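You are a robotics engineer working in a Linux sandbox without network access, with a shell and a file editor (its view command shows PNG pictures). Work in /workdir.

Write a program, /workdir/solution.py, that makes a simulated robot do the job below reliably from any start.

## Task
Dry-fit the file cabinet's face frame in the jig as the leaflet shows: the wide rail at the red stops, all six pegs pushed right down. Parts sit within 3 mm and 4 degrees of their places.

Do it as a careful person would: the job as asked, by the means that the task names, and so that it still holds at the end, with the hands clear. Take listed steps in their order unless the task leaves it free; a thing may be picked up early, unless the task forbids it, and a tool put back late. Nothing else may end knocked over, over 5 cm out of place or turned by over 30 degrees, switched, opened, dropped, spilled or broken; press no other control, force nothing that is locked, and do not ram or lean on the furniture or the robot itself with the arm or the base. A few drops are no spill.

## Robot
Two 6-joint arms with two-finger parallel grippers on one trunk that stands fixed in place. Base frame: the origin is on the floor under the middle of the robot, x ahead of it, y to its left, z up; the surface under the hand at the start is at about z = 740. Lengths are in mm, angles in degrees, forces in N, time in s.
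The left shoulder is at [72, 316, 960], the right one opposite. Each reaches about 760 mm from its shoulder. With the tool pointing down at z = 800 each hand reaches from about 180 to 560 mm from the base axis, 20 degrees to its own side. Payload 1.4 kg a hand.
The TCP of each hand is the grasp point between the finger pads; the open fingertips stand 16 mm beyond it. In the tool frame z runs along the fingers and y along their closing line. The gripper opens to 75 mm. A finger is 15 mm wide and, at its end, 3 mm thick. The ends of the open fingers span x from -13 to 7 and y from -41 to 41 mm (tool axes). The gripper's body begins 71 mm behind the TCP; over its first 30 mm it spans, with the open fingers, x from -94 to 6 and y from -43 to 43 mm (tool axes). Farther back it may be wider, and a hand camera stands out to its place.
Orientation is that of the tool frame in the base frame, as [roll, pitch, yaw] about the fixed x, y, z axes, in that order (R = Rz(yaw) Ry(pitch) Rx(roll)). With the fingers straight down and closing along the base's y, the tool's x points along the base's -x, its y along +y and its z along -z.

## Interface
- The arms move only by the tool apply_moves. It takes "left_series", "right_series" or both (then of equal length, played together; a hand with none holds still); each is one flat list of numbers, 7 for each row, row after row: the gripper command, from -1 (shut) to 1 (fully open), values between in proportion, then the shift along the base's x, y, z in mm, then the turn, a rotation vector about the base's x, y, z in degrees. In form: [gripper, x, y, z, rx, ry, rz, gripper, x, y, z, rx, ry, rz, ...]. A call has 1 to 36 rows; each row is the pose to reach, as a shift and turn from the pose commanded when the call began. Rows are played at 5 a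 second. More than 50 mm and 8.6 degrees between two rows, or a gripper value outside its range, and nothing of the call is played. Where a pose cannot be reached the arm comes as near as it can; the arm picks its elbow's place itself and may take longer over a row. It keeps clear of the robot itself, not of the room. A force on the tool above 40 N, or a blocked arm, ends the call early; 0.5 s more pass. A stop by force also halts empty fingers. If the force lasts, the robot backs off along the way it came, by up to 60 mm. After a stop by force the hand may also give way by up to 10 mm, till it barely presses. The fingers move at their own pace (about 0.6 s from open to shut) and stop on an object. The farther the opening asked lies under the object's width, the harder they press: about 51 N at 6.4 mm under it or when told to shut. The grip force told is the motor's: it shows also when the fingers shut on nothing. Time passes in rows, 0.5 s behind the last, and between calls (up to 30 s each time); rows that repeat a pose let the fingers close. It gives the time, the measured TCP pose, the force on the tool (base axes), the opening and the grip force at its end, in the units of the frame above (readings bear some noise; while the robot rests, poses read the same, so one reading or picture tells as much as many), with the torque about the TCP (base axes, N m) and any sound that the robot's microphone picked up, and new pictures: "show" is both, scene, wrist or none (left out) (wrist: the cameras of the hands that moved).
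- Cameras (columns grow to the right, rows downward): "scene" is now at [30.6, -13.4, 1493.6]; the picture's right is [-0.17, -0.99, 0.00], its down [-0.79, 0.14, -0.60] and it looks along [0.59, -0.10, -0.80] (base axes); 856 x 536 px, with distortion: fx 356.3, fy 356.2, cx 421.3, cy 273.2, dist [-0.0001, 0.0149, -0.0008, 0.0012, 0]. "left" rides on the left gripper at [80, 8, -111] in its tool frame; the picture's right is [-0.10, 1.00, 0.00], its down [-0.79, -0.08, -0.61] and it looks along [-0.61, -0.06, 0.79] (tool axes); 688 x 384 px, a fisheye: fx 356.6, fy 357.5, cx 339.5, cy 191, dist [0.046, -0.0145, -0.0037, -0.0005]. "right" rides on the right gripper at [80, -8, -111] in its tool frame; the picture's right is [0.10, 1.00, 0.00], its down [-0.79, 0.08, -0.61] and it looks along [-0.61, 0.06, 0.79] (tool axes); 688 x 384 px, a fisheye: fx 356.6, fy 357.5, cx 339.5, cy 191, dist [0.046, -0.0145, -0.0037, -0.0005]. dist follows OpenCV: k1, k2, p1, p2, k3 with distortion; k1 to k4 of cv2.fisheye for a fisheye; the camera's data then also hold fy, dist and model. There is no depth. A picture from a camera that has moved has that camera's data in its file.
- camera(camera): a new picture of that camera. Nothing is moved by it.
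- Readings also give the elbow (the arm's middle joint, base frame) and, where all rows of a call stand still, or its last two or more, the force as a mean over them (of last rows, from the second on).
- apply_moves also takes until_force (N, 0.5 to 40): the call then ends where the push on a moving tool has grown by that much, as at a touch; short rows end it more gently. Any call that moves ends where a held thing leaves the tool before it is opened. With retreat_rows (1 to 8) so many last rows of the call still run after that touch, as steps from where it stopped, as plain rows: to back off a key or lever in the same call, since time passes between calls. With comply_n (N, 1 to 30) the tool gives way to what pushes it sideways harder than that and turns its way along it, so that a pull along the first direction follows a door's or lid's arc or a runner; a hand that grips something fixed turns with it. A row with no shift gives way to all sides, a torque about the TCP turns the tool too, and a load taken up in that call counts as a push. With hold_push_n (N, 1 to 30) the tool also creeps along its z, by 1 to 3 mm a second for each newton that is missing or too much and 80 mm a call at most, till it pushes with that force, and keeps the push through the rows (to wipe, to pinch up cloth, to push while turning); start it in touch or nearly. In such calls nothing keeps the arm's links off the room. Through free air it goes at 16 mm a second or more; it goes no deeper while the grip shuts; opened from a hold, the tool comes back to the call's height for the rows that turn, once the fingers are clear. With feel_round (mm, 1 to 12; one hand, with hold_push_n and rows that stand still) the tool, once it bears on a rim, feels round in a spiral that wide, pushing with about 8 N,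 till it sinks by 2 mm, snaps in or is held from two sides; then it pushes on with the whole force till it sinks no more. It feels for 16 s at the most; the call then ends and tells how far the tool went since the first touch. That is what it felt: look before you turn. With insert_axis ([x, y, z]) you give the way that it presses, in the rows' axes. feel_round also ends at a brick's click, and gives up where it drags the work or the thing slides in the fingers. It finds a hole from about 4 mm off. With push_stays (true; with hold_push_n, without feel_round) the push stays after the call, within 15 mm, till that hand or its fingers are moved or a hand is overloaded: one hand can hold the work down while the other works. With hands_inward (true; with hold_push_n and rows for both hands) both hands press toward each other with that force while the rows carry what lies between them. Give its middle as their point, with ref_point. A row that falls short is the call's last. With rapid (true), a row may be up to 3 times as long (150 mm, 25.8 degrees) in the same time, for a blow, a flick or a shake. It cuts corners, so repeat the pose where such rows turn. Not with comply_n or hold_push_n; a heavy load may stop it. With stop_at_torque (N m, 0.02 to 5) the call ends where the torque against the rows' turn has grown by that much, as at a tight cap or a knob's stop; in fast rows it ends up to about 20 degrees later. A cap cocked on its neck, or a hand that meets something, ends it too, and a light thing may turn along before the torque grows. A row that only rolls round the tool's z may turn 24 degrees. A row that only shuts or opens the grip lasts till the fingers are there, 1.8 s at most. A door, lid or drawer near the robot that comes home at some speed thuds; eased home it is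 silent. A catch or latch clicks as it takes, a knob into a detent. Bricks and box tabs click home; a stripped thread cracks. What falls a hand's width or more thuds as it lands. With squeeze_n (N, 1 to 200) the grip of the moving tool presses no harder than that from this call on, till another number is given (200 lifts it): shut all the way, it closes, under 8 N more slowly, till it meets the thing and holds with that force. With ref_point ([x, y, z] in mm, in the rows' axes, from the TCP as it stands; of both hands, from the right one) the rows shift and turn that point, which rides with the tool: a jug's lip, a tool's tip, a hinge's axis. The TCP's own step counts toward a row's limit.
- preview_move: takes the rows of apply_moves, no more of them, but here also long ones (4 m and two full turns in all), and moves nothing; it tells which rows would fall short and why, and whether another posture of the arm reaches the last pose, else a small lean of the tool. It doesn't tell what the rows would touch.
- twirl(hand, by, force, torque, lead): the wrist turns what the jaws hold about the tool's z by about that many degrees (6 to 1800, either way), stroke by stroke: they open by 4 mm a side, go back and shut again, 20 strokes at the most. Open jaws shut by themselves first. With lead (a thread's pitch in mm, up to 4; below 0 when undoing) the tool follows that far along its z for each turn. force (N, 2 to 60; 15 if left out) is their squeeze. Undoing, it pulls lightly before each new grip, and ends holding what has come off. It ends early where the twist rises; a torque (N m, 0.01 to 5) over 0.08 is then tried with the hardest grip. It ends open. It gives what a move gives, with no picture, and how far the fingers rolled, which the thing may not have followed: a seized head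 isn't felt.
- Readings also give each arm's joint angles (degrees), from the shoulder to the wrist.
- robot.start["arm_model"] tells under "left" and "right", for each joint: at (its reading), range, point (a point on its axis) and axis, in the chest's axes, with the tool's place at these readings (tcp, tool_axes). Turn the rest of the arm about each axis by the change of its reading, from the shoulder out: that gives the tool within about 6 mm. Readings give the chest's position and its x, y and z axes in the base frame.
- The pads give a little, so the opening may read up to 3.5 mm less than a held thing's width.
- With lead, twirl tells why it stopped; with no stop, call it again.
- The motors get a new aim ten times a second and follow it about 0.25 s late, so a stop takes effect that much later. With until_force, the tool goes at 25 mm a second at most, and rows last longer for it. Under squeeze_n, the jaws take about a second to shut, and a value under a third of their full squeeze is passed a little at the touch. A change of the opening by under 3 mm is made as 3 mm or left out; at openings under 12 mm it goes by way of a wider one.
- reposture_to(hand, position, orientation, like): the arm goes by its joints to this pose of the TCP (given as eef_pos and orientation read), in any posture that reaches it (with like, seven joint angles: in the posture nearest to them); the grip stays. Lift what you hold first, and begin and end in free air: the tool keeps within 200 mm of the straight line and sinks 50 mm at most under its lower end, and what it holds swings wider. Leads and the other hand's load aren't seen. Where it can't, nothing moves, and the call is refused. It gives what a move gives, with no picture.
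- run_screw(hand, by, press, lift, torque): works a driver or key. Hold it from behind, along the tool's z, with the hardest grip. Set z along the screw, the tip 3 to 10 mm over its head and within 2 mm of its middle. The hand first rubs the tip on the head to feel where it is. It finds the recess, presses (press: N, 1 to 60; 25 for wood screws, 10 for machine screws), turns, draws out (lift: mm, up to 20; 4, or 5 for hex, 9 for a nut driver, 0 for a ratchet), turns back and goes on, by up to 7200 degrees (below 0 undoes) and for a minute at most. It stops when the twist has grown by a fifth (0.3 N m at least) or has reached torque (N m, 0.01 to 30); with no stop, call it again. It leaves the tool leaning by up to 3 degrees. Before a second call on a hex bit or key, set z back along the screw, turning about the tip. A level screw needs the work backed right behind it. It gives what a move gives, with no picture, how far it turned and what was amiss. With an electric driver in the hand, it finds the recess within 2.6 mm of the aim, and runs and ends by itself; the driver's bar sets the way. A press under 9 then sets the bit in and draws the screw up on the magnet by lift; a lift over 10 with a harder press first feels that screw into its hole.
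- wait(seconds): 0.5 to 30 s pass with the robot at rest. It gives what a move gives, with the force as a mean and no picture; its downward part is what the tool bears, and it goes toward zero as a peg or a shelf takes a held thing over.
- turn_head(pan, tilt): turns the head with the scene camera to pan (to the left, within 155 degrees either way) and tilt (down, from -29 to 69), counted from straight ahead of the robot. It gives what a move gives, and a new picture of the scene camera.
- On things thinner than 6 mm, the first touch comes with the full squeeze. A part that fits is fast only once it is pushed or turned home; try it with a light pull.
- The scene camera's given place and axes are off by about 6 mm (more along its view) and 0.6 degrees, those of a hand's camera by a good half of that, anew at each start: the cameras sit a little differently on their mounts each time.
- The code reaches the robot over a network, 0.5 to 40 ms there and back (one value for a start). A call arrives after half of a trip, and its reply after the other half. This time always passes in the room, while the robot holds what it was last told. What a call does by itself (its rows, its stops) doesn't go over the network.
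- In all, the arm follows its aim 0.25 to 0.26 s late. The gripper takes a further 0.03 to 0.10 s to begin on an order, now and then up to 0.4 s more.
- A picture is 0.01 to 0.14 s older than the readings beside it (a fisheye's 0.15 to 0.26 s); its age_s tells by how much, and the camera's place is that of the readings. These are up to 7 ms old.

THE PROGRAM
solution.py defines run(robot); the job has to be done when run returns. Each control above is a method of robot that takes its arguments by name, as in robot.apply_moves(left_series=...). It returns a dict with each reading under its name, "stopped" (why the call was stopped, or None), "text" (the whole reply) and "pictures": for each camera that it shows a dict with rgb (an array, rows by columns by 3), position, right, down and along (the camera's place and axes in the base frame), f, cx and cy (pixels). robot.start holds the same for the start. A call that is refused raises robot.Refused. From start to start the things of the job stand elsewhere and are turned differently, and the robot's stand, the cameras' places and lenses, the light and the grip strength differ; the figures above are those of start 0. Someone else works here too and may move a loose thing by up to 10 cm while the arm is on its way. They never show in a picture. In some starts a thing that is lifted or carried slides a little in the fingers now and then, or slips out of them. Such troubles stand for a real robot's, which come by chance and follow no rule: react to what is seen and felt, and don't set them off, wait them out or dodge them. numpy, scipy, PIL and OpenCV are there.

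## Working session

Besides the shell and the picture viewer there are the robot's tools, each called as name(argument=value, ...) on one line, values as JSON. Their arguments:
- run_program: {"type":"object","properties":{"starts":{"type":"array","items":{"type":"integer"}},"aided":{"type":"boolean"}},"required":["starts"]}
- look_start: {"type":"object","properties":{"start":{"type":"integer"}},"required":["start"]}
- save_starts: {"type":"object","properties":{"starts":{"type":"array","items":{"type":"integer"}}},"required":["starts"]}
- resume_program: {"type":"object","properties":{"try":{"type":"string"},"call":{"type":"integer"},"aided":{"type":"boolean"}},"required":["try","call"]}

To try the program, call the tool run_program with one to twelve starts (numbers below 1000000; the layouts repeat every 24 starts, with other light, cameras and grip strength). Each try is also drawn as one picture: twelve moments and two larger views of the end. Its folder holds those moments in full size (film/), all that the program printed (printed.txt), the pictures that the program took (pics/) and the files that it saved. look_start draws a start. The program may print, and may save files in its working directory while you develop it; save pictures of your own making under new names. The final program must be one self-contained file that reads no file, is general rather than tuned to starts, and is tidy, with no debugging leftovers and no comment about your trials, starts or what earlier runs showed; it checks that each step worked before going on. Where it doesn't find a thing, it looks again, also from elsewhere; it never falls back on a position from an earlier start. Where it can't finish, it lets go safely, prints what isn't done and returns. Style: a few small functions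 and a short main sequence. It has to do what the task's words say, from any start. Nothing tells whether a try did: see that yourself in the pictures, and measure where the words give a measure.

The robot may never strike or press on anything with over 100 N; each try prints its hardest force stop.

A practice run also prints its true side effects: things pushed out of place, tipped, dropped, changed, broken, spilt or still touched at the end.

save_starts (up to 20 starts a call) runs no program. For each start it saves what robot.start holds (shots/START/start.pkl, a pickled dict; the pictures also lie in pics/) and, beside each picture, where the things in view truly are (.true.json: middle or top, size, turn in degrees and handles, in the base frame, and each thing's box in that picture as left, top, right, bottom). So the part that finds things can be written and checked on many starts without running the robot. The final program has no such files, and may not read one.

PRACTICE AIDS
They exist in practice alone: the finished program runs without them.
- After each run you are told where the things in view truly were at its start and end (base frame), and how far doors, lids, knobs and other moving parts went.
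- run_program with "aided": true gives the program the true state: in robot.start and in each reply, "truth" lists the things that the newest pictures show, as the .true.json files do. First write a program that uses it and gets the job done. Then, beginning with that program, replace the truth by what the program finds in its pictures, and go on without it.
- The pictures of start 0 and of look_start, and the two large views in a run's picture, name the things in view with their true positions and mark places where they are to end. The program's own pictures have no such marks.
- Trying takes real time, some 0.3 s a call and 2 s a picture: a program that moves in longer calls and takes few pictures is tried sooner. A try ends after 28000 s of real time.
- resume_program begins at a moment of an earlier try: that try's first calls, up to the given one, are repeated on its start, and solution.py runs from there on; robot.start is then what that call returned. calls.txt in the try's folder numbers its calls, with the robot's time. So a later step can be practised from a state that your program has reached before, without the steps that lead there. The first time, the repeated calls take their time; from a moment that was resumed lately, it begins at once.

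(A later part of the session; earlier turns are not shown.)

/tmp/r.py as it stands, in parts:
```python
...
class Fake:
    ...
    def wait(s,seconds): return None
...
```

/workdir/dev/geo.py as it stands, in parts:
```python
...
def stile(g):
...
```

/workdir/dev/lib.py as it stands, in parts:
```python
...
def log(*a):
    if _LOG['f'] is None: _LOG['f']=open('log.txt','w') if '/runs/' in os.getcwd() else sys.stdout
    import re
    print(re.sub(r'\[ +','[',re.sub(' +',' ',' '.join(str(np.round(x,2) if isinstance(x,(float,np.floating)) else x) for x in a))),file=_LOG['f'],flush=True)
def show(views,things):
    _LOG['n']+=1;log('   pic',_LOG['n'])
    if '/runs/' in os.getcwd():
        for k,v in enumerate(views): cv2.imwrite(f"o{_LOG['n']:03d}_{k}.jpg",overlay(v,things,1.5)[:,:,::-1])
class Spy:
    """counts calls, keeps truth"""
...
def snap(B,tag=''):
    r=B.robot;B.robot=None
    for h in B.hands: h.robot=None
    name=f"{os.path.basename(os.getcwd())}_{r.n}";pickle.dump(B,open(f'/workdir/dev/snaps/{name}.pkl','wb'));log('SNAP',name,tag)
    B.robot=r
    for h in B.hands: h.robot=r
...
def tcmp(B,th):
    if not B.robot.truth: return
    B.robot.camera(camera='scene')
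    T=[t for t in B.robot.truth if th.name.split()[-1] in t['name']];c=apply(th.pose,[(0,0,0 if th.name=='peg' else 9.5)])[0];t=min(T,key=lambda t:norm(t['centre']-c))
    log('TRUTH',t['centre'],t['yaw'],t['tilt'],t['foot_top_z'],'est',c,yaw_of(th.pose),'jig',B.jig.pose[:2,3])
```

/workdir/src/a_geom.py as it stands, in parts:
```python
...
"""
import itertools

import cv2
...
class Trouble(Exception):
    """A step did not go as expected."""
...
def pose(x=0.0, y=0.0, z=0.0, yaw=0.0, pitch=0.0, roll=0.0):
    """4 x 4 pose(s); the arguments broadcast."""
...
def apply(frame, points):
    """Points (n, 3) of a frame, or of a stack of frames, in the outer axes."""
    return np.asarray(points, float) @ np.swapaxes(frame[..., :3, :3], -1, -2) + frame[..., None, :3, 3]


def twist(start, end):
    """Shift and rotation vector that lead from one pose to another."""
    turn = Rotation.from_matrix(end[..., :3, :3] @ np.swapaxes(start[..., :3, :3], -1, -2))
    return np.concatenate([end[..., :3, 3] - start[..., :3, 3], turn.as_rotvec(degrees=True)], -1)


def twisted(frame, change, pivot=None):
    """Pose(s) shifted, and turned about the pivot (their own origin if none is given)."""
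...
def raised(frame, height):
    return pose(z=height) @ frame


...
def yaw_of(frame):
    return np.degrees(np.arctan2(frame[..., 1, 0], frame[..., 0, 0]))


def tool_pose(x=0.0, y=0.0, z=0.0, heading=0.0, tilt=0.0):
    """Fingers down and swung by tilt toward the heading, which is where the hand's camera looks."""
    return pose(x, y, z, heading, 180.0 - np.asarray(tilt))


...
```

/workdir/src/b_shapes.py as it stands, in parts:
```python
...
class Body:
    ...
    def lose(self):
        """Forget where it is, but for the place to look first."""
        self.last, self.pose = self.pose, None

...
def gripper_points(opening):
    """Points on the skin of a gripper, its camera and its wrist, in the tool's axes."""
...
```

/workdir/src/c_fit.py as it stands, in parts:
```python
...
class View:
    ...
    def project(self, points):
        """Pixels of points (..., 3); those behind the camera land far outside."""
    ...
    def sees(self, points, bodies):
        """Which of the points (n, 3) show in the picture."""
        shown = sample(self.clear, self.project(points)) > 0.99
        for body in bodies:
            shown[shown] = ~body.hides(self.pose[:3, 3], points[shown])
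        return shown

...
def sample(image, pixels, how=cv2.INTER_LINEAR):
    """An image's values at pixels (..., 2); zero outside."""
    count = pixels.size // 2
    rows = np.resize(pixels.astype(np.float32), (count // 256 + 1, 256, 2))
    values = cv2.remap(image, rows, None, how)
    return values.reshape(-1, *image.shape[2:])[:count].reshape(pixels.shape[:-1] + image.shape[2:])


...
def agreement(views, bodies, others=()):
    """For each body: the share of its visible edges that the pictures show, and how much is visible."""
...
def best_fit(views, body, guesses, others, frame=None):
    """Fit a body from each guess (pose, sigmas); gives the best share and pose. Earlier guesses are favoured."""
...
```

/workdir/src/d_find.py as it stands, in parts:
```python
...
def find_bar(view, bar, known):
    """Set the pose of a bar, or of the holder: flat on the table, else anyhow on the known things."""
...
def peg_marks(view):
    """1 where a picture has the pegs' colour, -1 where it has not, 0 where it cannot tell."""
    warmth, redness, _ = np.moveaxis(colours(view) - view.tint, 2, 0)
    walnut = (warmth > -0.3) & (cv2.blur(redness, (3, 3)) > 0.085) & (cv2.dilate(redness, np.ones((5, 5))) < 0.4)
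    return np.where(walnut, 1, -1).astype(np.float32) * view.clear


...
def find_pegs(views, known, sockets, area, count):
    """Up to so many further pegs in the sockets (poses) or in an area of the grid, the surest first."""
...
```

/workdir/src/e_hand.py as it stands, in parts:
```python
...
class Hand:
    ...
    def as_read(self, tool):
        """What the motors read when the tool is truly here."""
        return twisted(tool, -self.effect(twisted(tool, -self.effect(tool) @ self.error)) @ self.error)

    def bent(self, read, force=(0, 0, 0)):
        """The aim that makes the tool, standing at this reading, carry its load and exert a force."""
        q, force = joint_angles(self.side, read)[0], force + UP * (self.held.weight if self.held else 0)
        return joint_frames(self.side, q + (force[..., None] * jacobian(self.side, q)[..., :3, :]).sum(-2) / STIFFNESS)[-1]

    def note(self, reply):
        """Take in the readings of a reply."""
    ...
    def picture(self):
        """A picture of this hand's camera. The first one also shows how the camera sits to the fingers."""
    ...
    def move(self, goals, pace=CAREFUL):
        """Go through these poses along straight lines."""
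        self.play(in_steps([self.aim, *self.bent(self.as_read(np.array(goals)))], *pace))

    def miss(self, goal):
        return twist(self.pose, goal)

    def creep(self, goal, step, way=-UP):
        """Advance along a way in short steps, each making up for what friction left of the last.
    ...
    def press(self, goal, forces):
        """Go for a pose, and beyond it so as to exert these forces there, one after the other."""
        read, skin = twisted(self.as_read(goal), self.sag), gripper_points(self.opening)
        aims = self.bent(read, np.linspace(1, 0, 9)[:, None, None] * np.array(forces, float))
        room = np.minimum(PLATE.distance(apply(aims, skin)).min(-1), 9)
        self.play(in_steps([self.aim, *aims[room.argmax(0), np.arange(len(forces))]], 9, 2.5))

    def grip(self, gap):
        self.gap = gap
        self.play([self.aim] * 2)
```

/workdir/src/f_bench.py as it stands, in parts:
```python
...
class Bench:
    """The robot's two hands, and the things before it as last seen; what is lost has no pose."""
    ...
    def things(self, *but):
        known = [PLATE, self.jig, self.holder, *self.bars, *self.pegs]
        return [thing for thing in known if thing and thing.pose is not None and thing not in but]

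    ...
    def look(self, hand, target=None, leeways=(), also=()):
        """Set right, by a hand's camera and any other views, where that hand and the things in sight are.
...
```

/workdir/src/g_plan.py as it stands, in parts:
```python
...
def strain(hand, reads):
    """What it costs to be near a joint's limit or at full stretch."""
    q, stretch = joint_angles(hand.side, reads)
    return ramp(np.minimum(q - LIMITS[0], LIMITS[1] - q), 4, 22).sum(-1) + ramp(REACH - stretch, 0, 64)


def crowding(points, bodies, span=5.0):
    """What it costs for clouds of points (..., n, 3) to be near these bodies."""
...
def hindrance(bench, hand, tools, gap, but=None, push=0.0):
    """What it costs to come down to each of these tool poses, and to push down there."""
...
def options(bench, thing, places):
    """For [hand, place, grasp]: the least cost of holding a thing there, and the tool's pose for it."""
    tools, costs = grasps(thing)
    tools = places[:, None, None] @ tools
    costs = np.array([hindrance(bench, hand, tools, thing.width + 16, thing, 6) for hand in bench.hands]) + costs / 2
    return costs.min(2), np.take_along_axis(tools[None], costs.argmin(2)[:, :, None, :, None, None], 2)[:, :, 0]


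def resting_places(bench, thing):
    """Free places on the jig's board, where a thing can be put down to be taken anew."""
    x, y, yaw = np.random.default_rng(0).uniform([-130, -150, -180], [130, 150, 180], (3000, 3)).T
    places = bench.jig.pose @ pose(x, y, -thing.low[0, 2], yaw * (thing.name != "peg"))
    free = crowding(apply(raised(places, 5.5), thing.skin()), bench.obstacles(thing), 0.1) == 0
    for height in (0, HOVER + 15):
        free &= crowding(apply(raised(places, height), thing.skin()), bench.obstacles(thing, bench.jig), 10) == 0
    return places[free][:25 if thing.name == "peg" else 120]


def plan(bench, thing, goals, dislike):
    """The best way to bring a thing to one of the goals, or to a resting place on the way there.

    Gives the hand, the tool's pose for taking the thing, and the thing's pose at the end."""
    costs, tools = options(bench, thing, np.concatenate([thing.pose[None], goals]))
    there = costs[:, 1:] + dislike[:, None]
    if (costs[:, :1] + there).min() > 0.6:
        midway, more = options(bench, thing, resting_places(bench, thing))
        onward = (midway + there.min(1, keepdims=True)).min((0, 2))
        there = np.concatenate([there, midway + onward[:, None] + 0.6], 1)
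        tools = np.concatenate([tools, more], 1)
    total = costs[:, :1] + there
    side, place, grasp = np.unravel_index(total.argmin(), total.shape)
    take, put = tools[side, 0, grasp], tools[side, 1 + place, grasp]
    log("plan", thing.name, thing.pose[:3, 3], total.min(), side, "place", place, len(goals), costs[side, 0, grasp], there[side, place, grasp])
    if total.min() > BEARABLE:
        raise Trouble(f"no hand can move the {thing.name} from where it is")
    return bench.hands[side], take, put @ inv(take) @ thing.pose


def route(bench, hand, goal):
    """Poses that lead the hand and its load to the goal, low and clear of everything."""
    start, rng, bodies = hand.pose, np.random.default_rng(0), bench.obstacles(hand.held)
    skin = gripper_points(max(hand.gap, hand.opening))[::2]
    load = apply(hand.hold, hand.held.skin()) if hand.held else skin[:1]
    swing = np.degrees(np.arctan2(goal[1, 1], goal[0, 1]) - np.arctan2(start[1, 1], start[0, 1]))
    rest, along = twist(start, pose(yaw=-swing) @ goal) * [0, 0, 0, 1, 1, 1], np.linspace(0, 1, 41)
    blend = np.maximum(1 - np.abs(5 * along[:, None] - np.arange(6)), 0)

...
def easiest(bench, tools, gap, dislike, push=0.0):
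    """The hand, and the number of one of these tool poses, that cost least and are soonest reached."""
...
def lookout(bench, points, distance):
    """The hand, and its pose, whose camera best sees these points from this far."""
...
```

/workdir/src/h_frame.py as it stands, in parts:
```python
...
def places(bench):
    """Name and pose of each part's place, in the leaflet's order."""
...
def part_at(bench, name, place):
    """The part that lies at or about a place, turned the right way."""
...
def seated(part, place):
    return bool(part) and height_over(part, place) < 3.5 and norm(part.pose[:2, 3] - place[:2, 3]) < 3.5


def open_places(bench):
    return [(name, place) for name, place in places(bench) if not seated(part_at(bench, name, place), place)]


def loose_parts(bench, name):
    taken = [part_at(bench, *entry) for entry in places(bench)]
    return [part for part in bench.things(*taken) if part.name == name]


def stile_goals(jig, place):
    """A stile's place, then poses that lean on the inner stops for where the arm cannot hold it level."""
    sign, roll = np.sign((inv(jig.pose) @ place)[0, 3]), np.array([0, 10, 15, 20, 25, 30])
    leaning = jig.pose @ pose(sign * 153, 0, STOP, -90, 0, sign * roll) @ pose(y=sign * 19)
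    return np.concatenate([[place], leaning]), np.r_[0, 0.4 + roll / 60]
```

```bash
cd /workdir; cat > /tmp/ed.py <<'E'
def sub(p,a,b):
    s=open(p).read();assert s.count(a)>=1,(p,a);open(p,'w').write(s.replace(a,b))
def cut(p,a,b,new):
    s=open(p).read();i=s.index(a);j=s.index(b,i) if b else len(s);open(p,'w').write(s[:i]+new+s[j:])
A,B,C,D,E,F,G,H,I,J=[f'/workdir/src/{n}.py' for n in 'a_geom b_shapes c_fit d_find e_hand f_bench g_plan h_frame i_skills j_main'.split()]
E
python - <<'E'
exec(open('/tmp/ed.py').read())
sub(A,'import itertools\n','import contextlib\nimport itertools\n')
sub(G,'def resting_places(bench, thing):','def resting_places(bench, thing, count):')
sub(G,'yaw * (thing.name != "peg"))','yaw)')
sub(G,'places[free][:25 if thing.name == "peg" else 120]','places[free][:count]')
cut(G,'def plan(','def route(','''def plan(bench, thing, goals, dislike):
    """The best way to bring a thing to one of the goals, or to a resting place on the way there.

    Gives the hand, the tool's pose for taking the thing, and where the thing is put."""
    costs, tools = options(bench, thing, np.concatenate([thing.pose[None], goals]))
    there = costs[:, 1:] + dislike[:, None]
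    if (costs[:, :1] + there).min() > 0.6:
        rests = resting_places(bench, thing, 25 if thing.name == "peg" else 120)
        midway, more = options(bench, thing, rests)
        onward = (midway + there.min(1, keepdims=True)).min((0, 2))
        there = np.concatenate([there, midway + onward[:, None] + 0.6], 1)
        tools, goals = np.concatenate([tools, more], 1), np.concatenate([goals, rests])
    total = costs[:, :1] + there
    side, place, grasp = np.unravel_index(total.argmin(), total.shape)
    take, put = tools[side, 0, grasp], tools[side, 1 + place, grasp]
    log("plan", thing.name, thing.pose[:3, 3], total.min(), side, "place", place, len(dislike), costs[side, 0, grasp], there[side, place, grasp], "to", goals[place][:3, 3], "tool", take[:3, 2], put[:3, 2])
    if total.min() > BEARABLE:
        raise Trouble(f"no hand can move the {thing.name} from where it is")
    thing.pose = take @ inv(put) @ goals[place]  # the same pose, but for a turn that leaves the thing alike
    return bench.hands[side], take, goals[place]


''')
sub(G,'''    dislike = ''','''    dislike = ''') if 0 else None
E
cat > src/i_skills.py <<'E'


# ---------------------------------------------------------------- skills

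PUSH, PULL = 2.5, 3.5
IN_HAND = [3, 0.7, 2, 0.7, 3, 0.5], [10, 0.7, 5, 0.7, 8, 0.5]


def park(bench, hand):
    """Take a hand out of the way, and out of the scene camera's view."""
    goal = tool_pose(130, 540 * hand.side, 1000, 70 * hand.side)
    if norm(hand.miss(goal)) > 40:
        hand.move(route(bench, hand, goal), FREE)


def travel(bench, hand, goal):
    park(bench, next(other for other in bench.hands if other is not hand))
    hand.move(route(bench, hand, goal), CARRYING if hand.held else FREE)


def inspect(bench, points, distance):
    """Bring a hand's camera to where it sees these points; gives the hand."""
    hand, tool = lookout(bench, points, distance)
    hand.gap = 75
    travel(bench, hand, tool)
    return hand


def look_at(bench, hand, thing):
    """See exactly where a thing is, in the fingers or under them."""
    level = thing.pose[2, 2] ** 2 > 0.99999
    if thing is hand.held:
        leeways = IN_HAND
    elif thing.name == "peg":
        leeways = [2, 2, 0.5, 0, 0, 8 * (not level)], [5, 5, 2, 0, 0, 20 * (not level)]
    else:
        leeways = np.array([[2, 2, 3, 3, 0.7, 0.4], [8, 5, 4, 6, 1, 1.5]]) * ([1, 1, 0.2, 0, 0, 1] if level else 1)
    bench.look(hand, thing, leeways, [] if thing.name == "peg" else [bench.picture()])


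def grasp(bench, hand, thing, tool):
    """Close the fingers on a thing, with the tool at this pose."""
    grip, hand.gap = inv(thing.pose) @ tool, thing.width + 16
    travel(bench, hand, raised(tool, HOVER))
    look_at(bench, hand, thing)
    tool = thing.pose @ grip
    if not hand.creep(tool, 13):
        raise Trouble(f"something is in the way to the {thing.name}")
    hand.grip(0)
    log("gripped", hand.miss(tool), hand.opening)
    if not -4 < hand.opening - thing.width < 1.5:
        raise Trouble(f"the fingers did not close on the {thing.name}")
    off = twist(np.eye(4), inv(tool) @ hand.pose) * [1, 0, 1, 0, 1, 0]
    hand.held, hand.hold = thing, inv(grip @ twisted(np.eye(4), off))


def carry(bench, hand, goal):
    """Lift the held thing, and bring it over its goal."""
    thing = hand.held
    height = min((HOVER, 15), key=lambda z: crowding(apply(raised(thing.pose, z + 15), thing.skin()), [PLATE]))
    hand.move([raised(hand.pose, height)])
    travel(bench, hand, raised(goal @ inv(hand.hold), HOVER + 10))
    hand.move([raised(goal @ inv(hand.hold), HOVER)])


def lower(hand, goal):
    """Set the held thing down on an open surface."""
    tool = goal @ inv(hand.hold)
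    hand.creep(raised(tool, 4), 12)
    hand.press(tool, [-PUSH * UP])
    log("lowered", hand.miss(tool))


def tip_in(bench, hand, goal, side):
    """Start the held part into a tight place: tip it so that one edge dips in, slide that to the far wall, right it."""
    thing, tool = hand.held, goal @ inv(hand.hold)
    entry, leans = 18 if thing.name == "peg" else 4, side * np.array([11, -11, 6, -6])
    across = tool[:3, 1] * [1, 1, 0] / norm(tool[:2, 1])
    ways = np.outer(np.sign(leans), across)
    edges = apply(goal, [(0, 0, thing.low[0, 2])]) + ways * thing.width / 2
    tipped = twisted(tool, np.c_[-4.5 * ways, np.outer(leans, np.cross(UP, across))], edges)
    costs = hindrance(bench, hand, raised(tipped, entry), thing.width, thing) + [0, 0.2, 0.6, 0.8]
    costs += strain(hand, hand.bent(hand.as_read(tipped), PULL * ways))
    tipped, pull = tipped[costs.argmin()], PULL * ways[costs.argmin()]
    log("tip", costs, pull)
    hand.move([raised(tipped, 35)])
    hand.creep(raised(tipped, 23), 7)
    log("  over", hand.miss(raised(tipped, 23)))
    hand.press(raised(tipped, entry), [-PUSH * UP])
    log("  push", hand.miss(tipped))
    hand.press(raised(tipped, entry), [pull - PUSH * UP] * 2)
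    log("  pull", hand.miss(tipped))
    hand.press(raised(tool, entry - 1), [pull - PUSH * UP, pull / 2 - PUSH * UP])
    log("  up", hand.miss(tool))
    hand.press(raised(tool, max(entry - 8, 0)), [-PUSH * UP] * 2)
    log("  in", hand.miss(tool))
    return -hand.miss(tool)[2] < 13 and norm(hand.miss(tool)[:2]) < 8


def work_down(hand, goal):
    """Push the held part down while a growing sideways force swings round, till it is home."""
    tool, angles = goal @ inv(hand.hold), np.radians(np.arange(0, 360, 45))
    circle = np.r_[np.c_[np.cos(angles), np.sin(angles), 0 * angles], [0 * UP]]
    for swing, push in ((3, PUSH), (4, PUSH), (5, PUSH), (5, 6)):
        height = -hand.miss(tool)[2]
        if height < 1.5:
            break
        hand.press(raised(tool, max(height - 4, 0)), swing * circle - push * UP)
        log("  swing", swing, hand.miss(tool))
    hand.press(tool, [-8 * UP] * 2)
    log("  home", hand.miss(tool))
    return -hand.miss(tool)[2] < 0


def insert(bench, hand, goal):
    """Fit the held part into its place, which it has been carried to."""
    thing = hand.held
    for side in (1, -1, 1):
        look_at(bench, hand, thing)
        if tip_in(bench, hand, goal, side) and (work_down(hand, goal) or thing.name == "peg"):
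            return
        hand.press(hand.pose, [0 * UP])
        hand.move([raised(hand.pose, 10), raised(goal @ inv(hand.hold), HOVER)])
    raise Trouble(f"the {thing.name} would not go in")


def let_go(hand):
    """Ease off, open the fingers and lift them clear."""
    hand.held = None
    hand.press(hand.pose, [0 * UP])
    if hand.gap == 0:
        hand.grip(hand.opening + 18)
    hand.move([raised(hand.pose, HOVER + 10)])


def bring(bench, thing, goals, dislike):
    """Take a thing to the easiest of the goals, or to a resting place on the way there; the disliked goals are loose ones.

    Gives the hand if the thing got to a goal."""
    hand, tool, end = plan(bench, thing, goals, dislike)
    reached = np.all(goals == end, (1, 2))
    grasp(bench, hand, thing, tool)
    carry(bench, hand, end)
    snap(bench, "over")
    if np.any(reached & (dislike == 0)):
        insert(bench, hand, end)
    else:
        look_at(bench, hand, thing)
        lower(hand, end)
    let_go(hand)
    thing.pose = end
    tcmp(bench, thing)
    return hand if reached.any() else None


def nudge(bench, stile, goal):
    """With shut fingertips, push a stile off the stop that it lies on."""
    lie = inv(goal) @ stile.pose
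    aside = apply(lie, [(150, 0, 0), (-150, 0, 0)])[:, 1] + 0.6 * stile.width * lie[2, 1]
    if np.abs(aside).max() > 2.5:
        outward = np.array([0, np.sign(aside.sum()), 0])
        spot = outward * 19 + [-100 * np.diff(np.abs(aside))[0] / np.abs(aside).sum(), 0, 0]
    else:
        outward = np.array([np.sign(lie[2, 0]), 0, 0])
        spot = outward * 245
    way, end = -goal[:3, :3] @ outward, apply(goal, [spot])[0]
    gap = (end - apply(stile.pose, [spot])[0]) @ way + 8
    heading, tilt, height = (a.ravel() for a in np.meshgrid(np.arange(-180, 180, 15), np.arange(-30, 56, 10), (5, 8, 12)))
    tools = tool_pose(*end[:2], end[2] + height, heading, tilt) @ pose(-6 * np.sign(tilt), 0, -16)
    skin = apply(tools, gripper_points(0)) - end
    front, bearing = (np.where((skin[..., 2] > low) & (skin[..., 2] < high), skin @ way, -99).max(1) for low, high in ((0, 28), (10, 17)))
    tools = twisted(tools, np.outer(2 - bearing, [*way, 0, 0, 0]))
    starts = twisted(tools, np.outer(bearing - front - gap - 2, [*way, 0, 0, 0]))
    hand, k = easiest(bench, starts, 0, lambda hand: (front - bearing) / 6 + strain(hand, hand.bent(hand.as_read(tools), 3 * way)))
    log("nudge", aside, way, gap, heading[k], tilt[k], height[k], front[k] - bearing[k])
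    hand.gap = 0
    travel(bench, hand, raised(starts[k], HOVER))
    bench.look(hand)
    if hand.creep(starts[k], 13):
        hand.creep(tools[k], 4, way)
    log("nudged", hand.miss(tools[k]))
    hand.move([starts[k], raised(starts[k], HOVER)])


def examine(bench, bar, place):
    """See from near by how a bar lies about its place."""
    bar.pose = place
    hand = inspect(bench, apply(place, bar.skin()), 320)
    bar.lose()
    views = [bench.look(hand), bench.picture()]
    guesses = [(place @ pose(y=-roll / 2, z=abs(roll) / 3, roll=-roll), [2, 4, 4, 3, 1, 0.6]) for roll in (0, -12, 12)]
    share, found = best_fit(views, bar, guesses, bench.things(bar))
    log("examine", share, found is not None and twist(place, found))
    bar.pose = found if share > 0.66 else None
    show(views, bench.things(PLATE))
    if bar.pose is None:
        raise Trouble(f"the {bar.name} is not about its place")
    tcmp(bench, bar)
    if seated(bar, place):
        bar.pose = pose(*found[:2, 3], place[2, 3], yaw_of(found))


def recover(bench):
    """After a trouble: put down on the board what is still held, and lift the hands clear."""
    for hand in bench.hands:
        hand.note(bench.robot.wait(seconds=1))
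        thing = hand.held
        if thing and hand.opening > thing.width - 5:
            spots = resting_places(bench, thing, 300)
            goal = spots[hindrance(bench, hand, spots @ inv(hand.hold), thing.width + 16, thing).argmin()]
            with contextlib.suppress(Trouble):
                carry(bench, hand, goal)
            with contextlib.suppress(Trouble):
                lower(hand, raised(thing.pose, goal[2, 3] - thing.pose[2, 3]))
        if thing or hand.pose[2, 3] < TABLE + 70:
            with contextlib.suppress(Trouble):
                let_go(hand)
        if thing:
            thing.lose()
            bench.views = []
E
cat > src/j_main.py <<'E'


# ---------------------------------------------------------------- the job

HEAD_POSES = [(0, 60), (0, 52), (-12, 60), (12, 60)]


def in_sight(part, view, others):
    """False if the picture shows that a part is not where it was."""
    if part.name == "peg":
        axis = apply(part.pose, [(0, 0, z) for z in range(-18, 19, 4)])
        marks = sample(peg_marks(view), view.project(axis[view.sees(axis, others)]))
        log("  peg in sight", marks.sum(), len(marks))
        return len(marks) < 3 or marks.max() > 0
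    share, amount = agreement([view], [part], others)[part]
    log("  in sight", part.name, share, amount)
    return share > 0.55 or amount < 15


def find_lost(bench, view):
    """Search the newest view for the lost bars, and all fresh views for the lost pegs."""
    for piece in bench.bars + [bench.holder]:
        if piece.pose is None:
            find_bar(view, piece, bench.things())
    lost = [peg for peg in bench.pegs if peg.pose is None]
    if lost and view.fisheye and bench.holder.pose is not None:
        sockets = [raised(place, z) for name, place in places(bench) if name == "peg" for z in (0, LAP)]
        sockets += list(bench.holder.pose @ pose(HOLDER_X, 0, 26))
        area = GRID[..., 0] < bench.jig.pose[0, 3] + 235
        for peg, found in zip(lost, find_pegs(bench.views, bench.things(), np.array(sockets), area, len(lost))):
            peg.pose = found.pose


def survey(bench, attempt):
    """Check all the parts, and search for those that are not where they were: first there, then all over the table."""
    for hand in bench.hands:
        park(bench, hand)
    if bench.jig is None:
        pan, tilt = HEAD_POSES[attempt % len(HEAD_POSES)]
        bench.robot.turn_head(pan=pan, tilt=tilt)
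    scene, parts = bench.picture(), bench.bars + bench.pegs + [bench.holder]
    for part in bench.things(PLATE, bench.jig):
        if not in_sight(part, scene, bench.things(part)):
            part.lose()
    find_lost(bench, scene)
    show([scene], bench.things())
    bench.views = [view for view in bench.views[-1:] if view.fisheye] + [scene]
    for hand in bench.hands[::-1]:
        if hand.tint is None:
            hand.gap = 75
            travel(bench, hand, tool_pose(340, 250 * hand.side, 930, -10 * hand.side))
            bench.look(hand)
    spots = [part.last[:2, 3] for part in parts if part.pose is None and part.last is not None]
    if bench.holder.pose is not None:
        spots += list(apply(bench.holder.pose, [(70, 20, 0), (-130, 20, 0)])[:, :2])
    spots += list(apply(bench.jig.pose, [(x, y, 0) for y in range(560, -561, -160) for x in (-140, 100)])[:, :2])
    for x, y in spots:
        if any(part.pose is None for part in parts):
            hand = inspect(bench, np.array([(x + u, y + v, TABLE) for u in (-80, 0, 80) for v in (-80, 0, 80)]), 300)
            find_lost(bench, bench.look(hand))
    log("survey", [None if p.pose is None else p.pose[:3, 3].round() for p in parts])


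def choose(bench, name, place):
    """The part to work on: the one that lies about the place, else a loose one, from the red stops outward."""
    at, red_end = part_at(bench, name, place), (bench.jig.pose @ pose(y=RAIL_Y[0]))[1, 3]
    part = at or min(loose_parts(bench, name), key=lambda part: (part.tries // 3, abs(part.pose[1, 3] - red_end)), default=None)
    if part is None or part.tries > 12:
        raise Trouble(f"there is no {name} left to try")
    part.tries += 1
    return part, bool(at)


def fit_bar(bench, name, place):
    bar, near = choose(bench, name, place)
    goals, dislike = stile_goals(bench.jig, place) if name == "stile" else (place[None], np.zeros(1))
    if near and name == "stile" and bar.tries % 5:
        nudge(bench, bar, place)
    elif not bring(bench, bar, goals, dislike):
        return
    examine(bench, bar, place)


def fit_peg(bench, holes):
    holes = sorted(holes, key=lambda hole: not part_at(bench, "peg", hole))
    peg, near = choose(bench, "peg", holes[0])
    if near:
        hand, tool, hole = plan(bench, peg, holes[0][None], np.array([-BEARABLE]))
        grasp(bench, hand, peg, tool)
        work_down(hand, hole)
        let_go(hand)
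        peg.pose = hole
    else:
        hand = bring(bench, peg, np.array(holes), np.zeros(len(holes)))
    if hand:
        bench.look(hand, peg, ([0.5, 0.5, 1.5, 0, 0, 0], [0.7, 0.7, 8, 0, 0, 0]))


def assemble(bench):
    while todo := open_places(bench):
        log("TODO", len(todo), "call", bench.robot.n)
        if todo[0][0] == "peg":
            fit_peg(bench, [place for _, place in todo])
        else:
            fit_bar(bench, *todo[0])


def run(robot):
    robot = Spy(robot)
    bench = Bench(robot)
    for attempt in range(14):
        try:
            survey(bench, attempt)
            if not open_places(bench):
                break
            assemble(bench)
        except Trouble as trouble:
            log("TROUBLE", trouble, "call", robot.n)
            print("Starting over with a new look:", trouble)
            recover(bench)
    for hand in bench.hands:
        with contextlib.suppress(Trouble):
            park(bench, hand)
    left = [name for name, _ in open_places(bench)] if bench.jig else ["all parts"]
    print("Not in place: " + ", ".join(left) if left else "The face frame is fitted and pegged.")
E
cat > dev/stub.py <<'E'
import sys; sys.path.insert(0,'/workdir/dev')
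from lib import *
E
cp dev/stub.py solution.py; python -c "exec(open('solution.py').read())"
```

```text
(no output)
```

```bash
cd /workdir; sed -i 's/np.array(\[-BEARABLE\])/np.zeros(1)/' src/j_main.py
```

```text
(no output)
```

run_program(starts=[0,2], aided=true)

```text
start 0: the program ran to its end; ended at 1645 s after 925 calls; force stops 0; side effects: none; picture: runs/019_start0/film.png
truly, at the start (base frame, mm): maple stile middle [537.0, 233.0, 750.0], turned -177.0 degrees; maple stile middle [533.0, -415.0, 750.0], turned -2.0 degrees; wide maple rail middle [478.0, 313.0, 749.0], turned -91.0 degrees; narrow maple rail middle [465.0, -501.0, 749.0], turned -90.0 degrees; narrow maple rail middle [482.0, -604.0, 749.0], turned -78.0 degrees; walnut peg middle [365.0, 429.0, 760.0], turned 2.0 degrees; walnut peg middle [387.0, 405.0, 766.0], turned -90.0 degrees; walnut peg middle [429.0, 405.0, 766.0], turned -90.0 degrees; walnut peg middle [500.0, 370.0, 760.0], turned 24.0 degrees; walnut peg middle [513.0, 405.0, 766.0], turned -90.0 degrees; walnut peg middle [555.0, 405.0, 766.0], turned -90.0 degrees
truly, at the end (base frame, mm): maple stile middle [301.0, -80.0, 762.0], turned -90.0 degrees; maple stile middle [663.0, -80.0, 762.0], turned -90.0 degrees; wide maple rail middle [482.0, 128.0, 761.0], turned -90.0 degrees; narrow maple rail middle [482.0, -181.0, 761.0], turned -90.0 degrees; narrow maple rail middle [482.0, -294.0, 761.0], turned -90.0 degrees; walnut peg middle [663.0, -182.0, 772.0], turned -124.0 degrees; walnut peg middle [301.0, -294.0, 772.0], turned -34.0 degrees; walnut peg middle [301.0, -181.0, 772.0], turned -109.0 degrees; walnut peg middle [301.0, 128.0, 772.0], turned 114.0 degrees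; walnut peg middle [663.0, 128.0, 772.0], turned -128.0 degrees; walnut peg middle [663.0, -294.0, 772.0], turned -80.0 degrees
Starting over with a new look: the narrow rail is not where it was
Starting over with a new look: the peg is not where it was
Starting over with a new look: the peg would not go in
Starting over with a new look: the peg would not go in
Starting over with a new look: the peg is not where it was
Starting over with a new look: the peg would not go in
Starting over with a new look: the peg is not where it was
The face frame is fitted and pegged.

start 2: the program ran to its end; ended at 1326 s after 806 calls; force stops 0; side effects: none; picture: runs/019_start2/film.png
truly, at the start (base frame, mm): maple stile middle [445.0, 345.0, 750.0], turned 0.0 degrees; maple stile middle [432.0, -300.0, 750.0], turned -2.0 degrees; wide maple rail middle [419.0, 416.0, 749.0], turned -92.0 degrees; narrow maple rail middle [462.0, -397.0, 749.0], turned -89.0 degrees; narrow maple rail middle [503.0, -486.0, 749.0], turned -95.0 degrees; walnut peg middle [242.0, 565.0, 760.0], turned 17.0 degrees; walnut peg middle [324.0, 583.0, 760.0], turned 83.0 degrees; walnut peg middle [379.0, 505.0, 766.0], turned -90.0 degrees; walnut peg middle [419.0, 466.0, 746.0], turned 3.0 degrees; walnut peg middle [463.0, 505.0, 766.0], turned -90.0 degrees; walnut peg middle [505.0, 505.0, 766.0], turned -90.0 degrees
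truly, at the end (base frame, mm): maple stile middle [251.0, 20.0, 762.0], turned -90.0 degrees; maple stile middle [613.0, 20.0, 762.0], turned -90.0 degrees; wide maple rail middle [431.0, 228.0, 761.0], turned -90.0 degrees; narrow maple rail middle [432.0, -81.0, 761.0], turned -90.0 degrees; narrow maple rail middle [432.0, -194.0, 761.0], turned -90.0 degrees; walnut peg middle [612.0, 227.0, 772.0], turned 99.0 degrees; walnut peg middle [613.0, -81.0, 772.0], turned 116.0 degrees; walnut peg middle [251.0, -81.0, 772.0], turned 161.0 degrees; walnut peg middle [250.0, 228.0, 772.0], turned 11.0 degrees; walnut peg middle [251.0, -195.0, 772.0], turned -79.0 degrees; walnut peg middle [613.0, -194.0, 772.0], turned -17.0 degrees; plywood partition middle [375.0, -840.0, 794.0], turned -90.0 degrees
Starting over with a new look: no hand can move the stile from where it is
Starting over with a new look: the peg would not go in
Starting over with a new look: the peg would not go in
Starting over with a new look: the peg would not go in
Starting over with a new look: the peg is not where it was
Starting over with a new look: the peg would not go in
The face frame is fitted and pegged.
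```

```bash
cd /workdir; for d in runs/019*; do echo == $d; grep -E "^(TODO|TROUBLE|STOP|survey|plan|examine|TRUTH|nudge )" $d/log.txt | cut -c1-170; done
```

```text
== runs/019_start0
survey [array([532., -405., 740.]), array([538., 243., 740.]), array([479., 323., 740.]), array([481., -592., 740.]), array([464., -490., 740.]), array([513., 415., 766.]
TODO 11 call 14
plan stile [537.75 242.76 740. ] 0.76 0 place 35 7 0.07 0.69 to [402.64 63.67 752.5 ] tool [0.26 0.01 -0.97] [0.14 0.22 -0.97]
TRUTH [401.0, 55.0, 762.0] -121.0 0 [752.0, 771.0] est [402.64 63.67 762. ] -121.62 jig [481.86 -70.03]
TODO 11 call 38
plan stile [402.64 63.67 752.5 ] 0.06 0 place 0 7 0.03 0.03 to [300.86 -69.58 752.5 ] tool [-0.14 -0.22 -0.97] [-0. -0.26 -0.97]
TRUTH [301.0, -80.0, 762.0] -90.0 0 [752.0, 771.0] est [300.86 -69.58 762. ] -90.14 jig [481.86 -70.03]
examine 0.94 [0.42 -0.69 -0.59 -0.03 0. 0.04]
TRUTH [301.0, -80.0, 762.0] -90.0 0 [752.0, 771.0] est [301.28 -70.26 761.41] -90.1 jig [481.86 -70.03]
TODO 10 call 72
plan stile [531.86 -404.52 740. ] 1.73 1 place 45 7 0.04 1.69 to [450.7 -146.88 752.5 ] tool [0.26 -0.01 -0.97] [0.07 -0.25 -0.97]
TRUTH [451.0, -155.0, 762.0] -74.0 0 [752.0, 771.0] est [450.7 -146.88 762. ] -74.17 jig [481.86 -70.03]
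TODO 10 call 100
plan stile [450.7 -146.88 752.5 ] 1.05 1 place 6 7 0.05 1.0 to [651.31 -70.46 769. ] tool [-0.14 0.48 -0.87] [0.43 0.5 -0.75]
TRUTH [657.0, -80.0, 766.0] -90.0 15 [752.0, 780.0] est [646.56 -70.45 777.23] -90.14 jig [481.86 -70.03]
examine 0.93 [-7.64 0.73 3.28 0.06 14.31 -0.19]
TRUTH [657.0, -80.0, 766.0] -90.0 15 [752.0, 780.0] est [657.57 -69.77 764.98] -90.33 jig [481.86 -70.03]
TODO 10 call 131
nudge [-13.77 -12.78] [1. -0. 0.] 15.06 45 50 5 0.01
examine 0.94 [0.32 0.57 -0.86 0.16 -0.46 0.2 ]
TRUTH [663.0, -80.0, 762.0] -90.0 0 [752.0, 771.0] est [663.1 -69.94 761.14] -89.95 jig [481.86 -70.03]
TODO 9 call 149
plan wide rail [478.68 323.14 740. ] 0.1 0 place 0 1 0.07 0.03 to [482.38 137.97 752.5 ] tool [0.26 -0.01 -0.97] [0.26 -0. -0.97]
TRUTH [483.0, 127.0, 761.0] -90.0 0 [752.0, 771.0] est [482.38 137.97 762. ] -0.14 jig [481.86 -70.03]
examine 0.94 [0.97 0.24 -0.83 2.04 -0.23 -0.16]
TRUTH [483.0, 127.0, 761.0] -90.0 0 [752.0, 771.0] est [483.32 137.86 761.17] -0.3 jig [481.86 -70.03]
TODO 8 call 185
plan narrow rail [464.44 -489.57 740. ] 0.06 1 place 0 1 0.03 0.03 to [481.6 -170.83 752.5 ] tool [0.26 0. -0.97] [0.26 -0. -0.97]
TRUTH [482.0, -181.0, 761.0] -90.0 0 [752.0, 771.0] est [481.6 -170.83 762. ] -0.14 jig [481.86 -70.03]
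examine 0.95 [0.02 -0.42 -0.84 -0.62 -0.06 0.03]
TRUTH [482.0, -181.0, 761.0] -90.0 0 [752.0, 771.0] est [481.62 -171.15 761.16] -0.12 jig [481.86 -70.03]
TODO 7 call 221
plan narrow rail [481.52 -592.91 740. ] 0.11 1 place 0 1 0.06 0.05 to [481.32 -284.13 752.5 ] tool [0.49 0.1 -0.87] [0.5 -0. -0.87]
TROUBLE the narrow rail is not where it was call 225
survey [array([662., -70., 752.]), array([301., -69., 752.]), array([483., 138., 752.]), array([481., -592., 740.]), array([481., -171., 752.]), array([514., 415., 766.])
TODO 7 call 231
plan narrow rail [481.42 -592.34 740. ] 0.11 1 place 0 1 0.06 0.05 to [481.32 -284.13 752.5 ] tool [0.49 0.11 -0.87] [0.5 -0. -0.87]
TRUTH [483.0, -294.0, 761.0] -90.0 0 [752.0, 771.0] est [481.32 -284.13 762. ] -0.14 jig [481.86 -70.03]
examine 0.91 [0.96 -0.51 -0.82 -0.37 0.03 -0.08]
TRUTH [483.0, -294.0, 761.0] -90.0 0 [752.0, 771.0] est [482.29 -284.58 761.18] -0.23 jig [481.86 -70.03]
TODO 6 call 266
plan peg [501.71 380.32 759.99] 0.22 0 place 1 6 0.0 0.22 to [301.94 138.06 772.5 ] tool [0. -0. -1.] [0. -0. -1.]
TRUTH [302.0, 128.0, 772.0] 114.0 0 [752.0, 792.0] est [301.94 138.06 772.5 ] -0.22 jig [481.86 -70.03]
TODO 5 call 297
plan peg [387.08 414.62 766.02] 0.82 0 place 5 5 0.0 0.82 to [356.39 24.26 772.5 ] tool [0. -0. -1.] [-0. -0. -1.]
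TRUTH [356.0, 16.0, 772.0] -153.0 0 [752.0, 792.0] est [356.39 24.26 772.5 ] 148.45 jig [481.86 -70.03]
TODO 5 call 320
plan peg [356.39 24.26 772.5 ] 0.22 1 place 4 5 0.0 0.22 to [301.28 -283.91 772.5 ] tool [0. -0. -1.] [0. 0. -1.]
TRUTH [301.0, -294.0, 772.0] -32.0 0 [752.0, 792.0] est [301.28 -283.91 772.5 ] -0.21 jig [481.86 -70.03]
TROUBLE the peg is not where it was call 352
survey [array([662., -70., 752.]), array([301., -70., 752.]), array([483., 137., 752.]), array([481., -284., 752.]), array([482., -171., 752.]), array([514., 415., 766.])
TODO 4 call 360
plan peg [429.48 414.75 766.09] 0.82 0 place 4 4 0.0 0.82 to [356.39 24.26 772.5 ] tool [0. -0. -1.] [-0. -0. -1.]
TRUTH [356.0, 16.0, 772.0] 129.0 0 [752.0, 792.0] est [356.39 24.26 772.5 ] 148.45 jig [481.86 -70.03]
TODO 4 call 385
plan peg [356.39 24.26 772.5 ] 0.22 1 place 2 4 0.0 0.22 to [300.88 -170.8 772.5 ] tool [0. -0. -1.] [0. 0. -1.]
TRUTH [301.0, -181.0, 772.0] -110.0 0 [752.0, 792.0] est [300.88 -170.8 772.5 ] -0.18 jig [481.86 -70.03]
TODO 3 call 419
plan peg [513.85 414.97 766.05] 1.51 0 place 0 3 0.15 1.36 to [663.96 136.78 772.5 ] tool [0.77 0.28 -0.57] [0.77 -0.28 -0.57]
TRUTH [663.0, 128.0, 772.0] -129.0 0 [752.0, 792.0] est [663.96 136.78 772.5 ] -0.17 jig [481.86 -70.03]
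TODO 2 call 451
plan peg [555.95 415.31 766.02] 2.32 0 place 2 2 0.04 2.27 to [356.39 24.26 772.5 ] tool [0.5 -0. -0.87] [-0.26 -0.43 -0.87]
TRUTH [354.0, 16.0, 772.0] 149.0 0 [752.0, 792.0] est [356.39 24.26 772.5 ] 148.45 jig [481.86 -70.03]
TODO 2 call 475
plan peg [356.39 24.26 772.5 ] 1.62 1 place 0 2 0.12 1.5 to [662.94 -171.9 772.5 ] tool [0.65 -0.4 -0.64] [0.59 0.49 -0.64]
TROUBLE the peg would not go in call 526
survey [array([663., -71., 752.]), array([301., -70., 752.]), array([483., 138., 752.]), array([481., -284., 752.]), array([481., -171., 752.]), array([664., 137., 773.])
TODO 2 call 546
plan peg [506.45 -8.19 772.46] 1.63 1 place 1 2 0.15 1.48 to [662.21 -284.51 772.5 ] tool [0.82 -0. -0.57] [0.63 0.52 -0.57]
TRUTH [662.0, -294.0, 772.0] -84.0 0 [752.0, 792.0] est [662.21 -284.51 772.5 ] -0.18 jig [481.86 -70.03]
TODO 1 call 576
plan peg [365.28 438.93 760.06] 2.27 0 place 1 1 0.03 2.24 to [356.39 24.26 772.5 ] tool [0. -0.34 -0.94] [0.27 0.21 -0.94]
TRUTH [354.0, 15.0, 772.0] 132.0 0 [752.0, 792.0] est [356.39 24.26 772.5 ] 148.45 jig [481.86 -70.03]
TODO 1 call 604
plan peg [356.39 24.26 772.5 ] 1.62 1 place 0 1 0.12 1.49 to [662.33 -171.76 772.5 ] tool [0.65 -0.4 -0.64] [0.59 0.49 -0.64]
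TROUBLE the peg would not go in call 657
survey [array([662., -70., 752.]), array([301., -70., 752.]), array([483., 138., 752.]), array([481., -284., 752.]), array([481., -171., 752.]), array([664., 138., 773.])
TODO 2 call 687
plan peg [109.18 770.87 746.01] 3.0 0 place 19 2 0.59 2.4 to [379.39 -31.04 772.5 ] tool [-0.15 0.75 -0.64] [-0.29 -0.58 -0.77]
TROUBLE the peg is not where it was call 690
survey [array([662., -70., 752.]), array([301., -70., 752.]), array([483., 137., 752.]), array([481., -284., 752.]), array([481., -171., 752.]), array([664., 138., 773.])
TODO 2 call 756
plan peg [509.03 -7.72 772.49] 1.65 1 place 1 2 0.15 1.5 to [661.97 -284.03 772.5 ] tool [0.82 -0. -0.57] [0.53 0.63 -0.57]
TROUBLE the peg would not go in call 810
survey [array([662., -70., 752.]), array([301., -70., 752.]), array([483., 137., 752.]), array([481., -284., 752.]), array([481., -171., 752.]), array([663., 138., 773.])
TODO 2 call 830
plan peg [535.15 -60.36 772.46] 1.65 1 place 0 2 0.12 1.52 to [661.73 -171.25 772.5 ] tool [0.77 0. -0.64] [0.59 0.49 -0.64]
TRUTH [663.0, -182.0, 772.0] -124.0 0 [752.0, 792.0] est [661.73 -171.25 772.5 ] -0.08 jig [481.86 -70.03]
TODO 1 call 859
plan peg [171.37 699.07 746. ] 3.09 0 place 19 1 0.6 2.49 to [379.39 -31.04 772.5 ] tool [0. 0.77 -0.64] [-0.29 -0.58 -0.77]
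TROUBLE the peg is not where it was call 864
survey [array([662., -71., 752.]), array([301., -70., 752.]), array([482., 138., 752.]), array([481., -284., 752.]), array([481., -171., 752.]), array([663., 137., 773.])
== runs/019_start2
survey [array([432., -302., 740.]), array([445., 342., 740.]), array([420., 412., 740.]), array([463., -399., 740.]), array([503., -488., 740.]), array([463., 502., 766.]
TODO 11 call 15
plan stile [445.19 342.23 740. ] 0.06 0 place 0 7 0.03 0.03 to [251.35 17.66 752.5 ] tool [0.26 0. -0.97] [0. -0.26 -0.97]
TRUTH [251.0, 20.0, 762.0] -90.0 0 [752.0, 771.0] est [251.35 17.66 762. ] -89.97 jig [432.35 17.75]
examine 0.91 [0.38 -0.49 -0.76 0.02 0.34 0.04]
TRUTH [251.0, 20.0, 762.0] -90.0 0 [752.0, 771.0] est [251.78 17.17 761.24] -89.93 jig [432.35 17.75]
TODO 10 call 49
plan stile [432.18 -301.87 740. ] 1.66 1 place 121 7 0.03 1.63 to [432.39 -57.47 752.5 ] tool [0.26 -0.01 -0.97] [0.12 -0.23 -0.97]
TRUTH [429.0, -56.0, 762.0] -62.0 0 [752.0, 771.0] est [432.39 -57.47 762. ] -62.53 jig [432.35 17.75]
TODO 10 call 76
plan stile [432.39 -57.47 752.5 ] 1.0 1 place 6 7 0.05 0.94 to [601.8 17.83 769. ] tool [-0.23 0.44 -0.87] [0.43 0.5 -0.75]
TRUTH [607.0, 20.0, 766.0] -91.0 16 [752.0, 780.0] est [597.05 17.82 777.23] -89.97 jig [432.35 17.75]
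examine 0.92 [-7.61 0.51 3.51 0.04 15.11 -0.72]
TRUTH [607.0, 20.0, 766.0] -91.0 16 [752.0, 780.0] est [608.22 18.32 765.18] -90.69 jig [432.35 17.75]
TODO 10 call 109
nudge [-15.43 -11.68] [1. 0. 0.] 15.12 45 50 5 0.0
examine 0.95 [-1.79 0.47 2.35 -0.01 10.92 0.02]
TRUTH [612.0, 20.0, 765.0] -90.0 11 [752.0, 778.0] est [613.36 18.3 764.18] -89.95 jig [432.35 17.75]
TODO 10 call 128
nudge [-6.05 -6.18] [1. 0. 0.] 9.45 45 50 5 0.0
examine 0.96 [-1.63 0.54 2.23 -0.01 10.9 0.02]
TRUTH [612.0, 20.0, 765.0] -90.0 11 [752.0, 778.0] est [613.52 18.37 764.05] -89.95 jig [432.35 17.75]
TODO 10 call 144
plan stile [611.73 18.37 754.73] 11.69 1 place 4 7 10.48 1.21 to [603.2 17.83 766. ] tool [-0.16 0.5 -0.85] [0.3 0.5 -0.81]
TROUBLE no hand can move the stile from where it is call 144
survey [array([612., 18., 755.]), array([252., 17., 752.]), array([420., 412., 740.]), array([463., -399., 740.]), array([503., -488., 740.]), array([463., 502., 766.]), 
TODO 10 call 149
nudge [-5.88 -5.99] [1. 0. 0.] 9.28 0 50 5 0.0
examine 0.93 [-0.56 0.07 -0.12 -0.07 -0.47 -0.03]
TRUTH [613.0, 20.0, 762.0] -90.0 0 [752.0, 771.0] est [612.72 17.92 761.88] -90.0 jig [432.35 17.75]
TODO 9 call 169
plan wide rail [419.63 412.45 740. ] 0.1 0 place 0 1 0.05 0.05 to [432.25 225.75 752.5 ] tool [0.26 -0.01 -0.97] [0.26 0. -0.97]
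TRUTH [432.0, 228.0, 761.0] -90.0 0 [752.0, 771.0] est [432.25 225.75 762. ] 0.03 jig [432.35 17.75]
examine 0.98 [0.02 -0.48 -0.56 -0.14 0. -0.07]
TRUTH [432.0, 228.0, 761.0] -90.0 0 [752.0, 771.0] est [432.27 225.29 761.44] -0.05 jig [432.35 17.75]
TODO 8 call 202
plan narrow rail [462.79 -399.35 740. ] 0.06 1 place 0 1 0.03 0.03 to [432.4 -83.05 752.5 ] tool [0.26 0. -0.97] [0.26 0. -0.97]
TRUTH [433.0, -81.0, 761.0] -90.0 0 [752.0, 771.0] est [432.4 -83.05 762. ] 0.03 jig [432.35 17.75]
examine 0.9 [0.89 -0.08 -0.41 -0.16 0.07 -0.02]
TRUTH [433.0, -81.0, 761.0] -90.0 0 [752.0, 771.0] est [433.3 -83.11 761.59] 0.01 jig [432.35 17.75]
TODO 7 call 238
plan narrow rail [503.19 -488.26 740. ] 0.06 1 place 0 1 0.03 0.03 to [432.45 -196.35 752.5 ] tool [0.26 -0.02 -0.97] [0.26 0. -0.97]
TRUTH [433.0, -195.0, 761.0] -90.0 0 [752.0, 771.0] est [432.45 -196.35 762. ] 0.03 jig [432.35 17.75]
examine 0.96 [1.19 -0.35 -0.35 -0.15 0.03 -0.05]
TRUTH [433.0, -195.0, 761.0] -90.0 0 [752.0, 771.0] est [433.65 -196.68 761.65] -0.02 jig [432.35 17.75]
TODO 6 call 273
plan peg [419.29 462.5 746. ] 1.49 0 place 1 6 0.6 0.89 to [250.84 225.62 772.5 ] tool [-0.03 0.77 -0.64] [-0. -0.64 -0.77]
TRUTH [251.0, 229.0, 772.0] 11.0 0 [752.0, 792.0] est [250.84 225.62 772.5 ] -0.08 jig [432.35 17.75]
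TODO 5 call 304
plan peg [378.7 501.23 766. ] 0.25 0 place 2 5 0.0 0.25 to [252.14 -82.95 772.5 ] tool [0. 0. -1.] [-0. -0. -1.]
TRUTH [251.0, -81.0, 772.0] 160.0 0 [752.0, 792.0] est [252.14 -82.95 772.5 ] -0.02 jig [432.35 17.75]
TODO 4 call 336
plan peg [462.99 501.29 765.96] 0.82 0 place 22 4 0.0 0.82 to [329.76 56.43 772.5 ] tool [-0. 0. -1.] [-0. -0. -1.]
TRUTH [326.0, 61.0, 772.0] 5.0 0 [752.0, 792.0] est [329.76 56.43 772.5 ] 153.8 jig [432.35 17.75]
TODO 4 call 362
plan peg [329.76 56.43 772.5 ] 0.22 1 place 3 4 0.0 0.22 to [252.64 -196.32 772.5 ] tool [-0. 0. -1.] [0. 0. -1.]
TRUTH [251.0, -195.0, 772.0] -79.0 0 [752.0, 792.0] est [252.64 -196.32 772.5 ] -0.06 jig [432.35 17.75]
TODO 3 call 394
plan peg [504.82 502.09 765.97] 1.51 0 place 0 3 0.15 1.36 to [612.97 225.79 772.5 ] tool [0.77 0.28 -0.57] [0.77 0.28 -0.57]
TROUBLE the peg would not go in call 443
survey [array([612., 17., 752.]), array([251., 18., 752.]), array([431., 225., 752.]), array([433., -83., 752.]), array([433., -197., 752.]), array([252., -196., 772.]), 
TODO 3 call 462
plan peg [455.86 83.83 772.46] 1.51 1 place 2 3 0.15 1.36 to [613.86 -196.75 772.5 ] tool [0.82 -0. -0.57] [0.41 0.71 -0.57]
TRUTH [614.0, -194.0, 772.0] -17.0 0 [752.0, 792.0] est [613.86 -196.75 772.5 ] -0.07 jig [432.35 17.75]
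TODO 2 call 494
plan peg [241.79 560.99 760.08] 1.51 0 place 0 2 0.15 1.36 to [612.18 225.34 772.5 ] tool [0.82 0. -0.57] [0.77 0.28 -0.57]
TROUBLE the peg would not go in call 549
survey [array([613., 17., 752.]), array([251., 18., 752.]), array([431., 225., 752.]), array([432., -83., 752.]), array([433., -197., 752.]), array([252., -196., 772.]), 
TODO 2 call 567
plan peg [454.3 86.41 772.46] 1.51 0 place 0 2 0.15 1.36 to [612.11 225.42 772.5 ] tool [0.82 -0. -0.57] [0.77 0.28 -0.57]
TROUBLE the peg would not go in call 613
survey [array([613., 17., 752.]), array([251., 18., 752.]), array([431., 225., 752.]), array([433., -83., 752.]), array([433., -197., 752.]), array([252., -196., 772.]), 
TODO 2 call 632
plan peg [451.72 86.1 772.45] 1.51 0 place 0 2 0.15 1.36 to [612.04 225.56 772.5 ] tool [0.82 -0. -0.57] [0.77 0.28 -0.57]
TRUTH [612.0, 227.0, 772.0] 99.0 0 [752.0, 792.0] est [612.04 225.56 772.5 ] 0.06 jig [432.35 17.75]
TROUBLE the peg is not where it was call 675
survey [array([612., 18., 752.]), array([251., 17., 752.]), array([431., 225., 752.]), array([432., -83., 752.]), array([433., -197., 752.]), array([252., -196., 772.]), 
TODO 1 call 701
plan peg [323.37 580.09 760.02] 2.16 0 place 0 1 0.15 2.01 to [613.38 -83.42 772.5 ] tool [0.82 -0. -0.57] [0.63 -0.53 -0.57]
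TROUBLE the peg would not go in call 752
survey [array([613., 17., 752.]), array([251., 18., 752.]), array([431., 225., 752.]), array([432., -83., 752.]), array([433., -197., 752.]), array([252., -196., 772.]), 
TODO 1 call 772
plan peg [454.46 89.14 772.46] 1.58 1 place 0 1 0.12 1.46 to [612.85 -83.05 772.5 ] tool [0.77 -0. -0.64] [0.38 0.66 -0.64]
TRUTH [613.0, -81.0, 772.0] 116.0 0 [752.0, 792.0] est [612.85 -83.05 772.5 ] 0.02 jig [432.35 17.75]
survey [array([613., 17., 752.]), array([251., 18., 752.]), array([431., 225., 752.]), array([432., -83., 752.]), array([433., -197., 752.]), array([252., -196., 772.]), 
```

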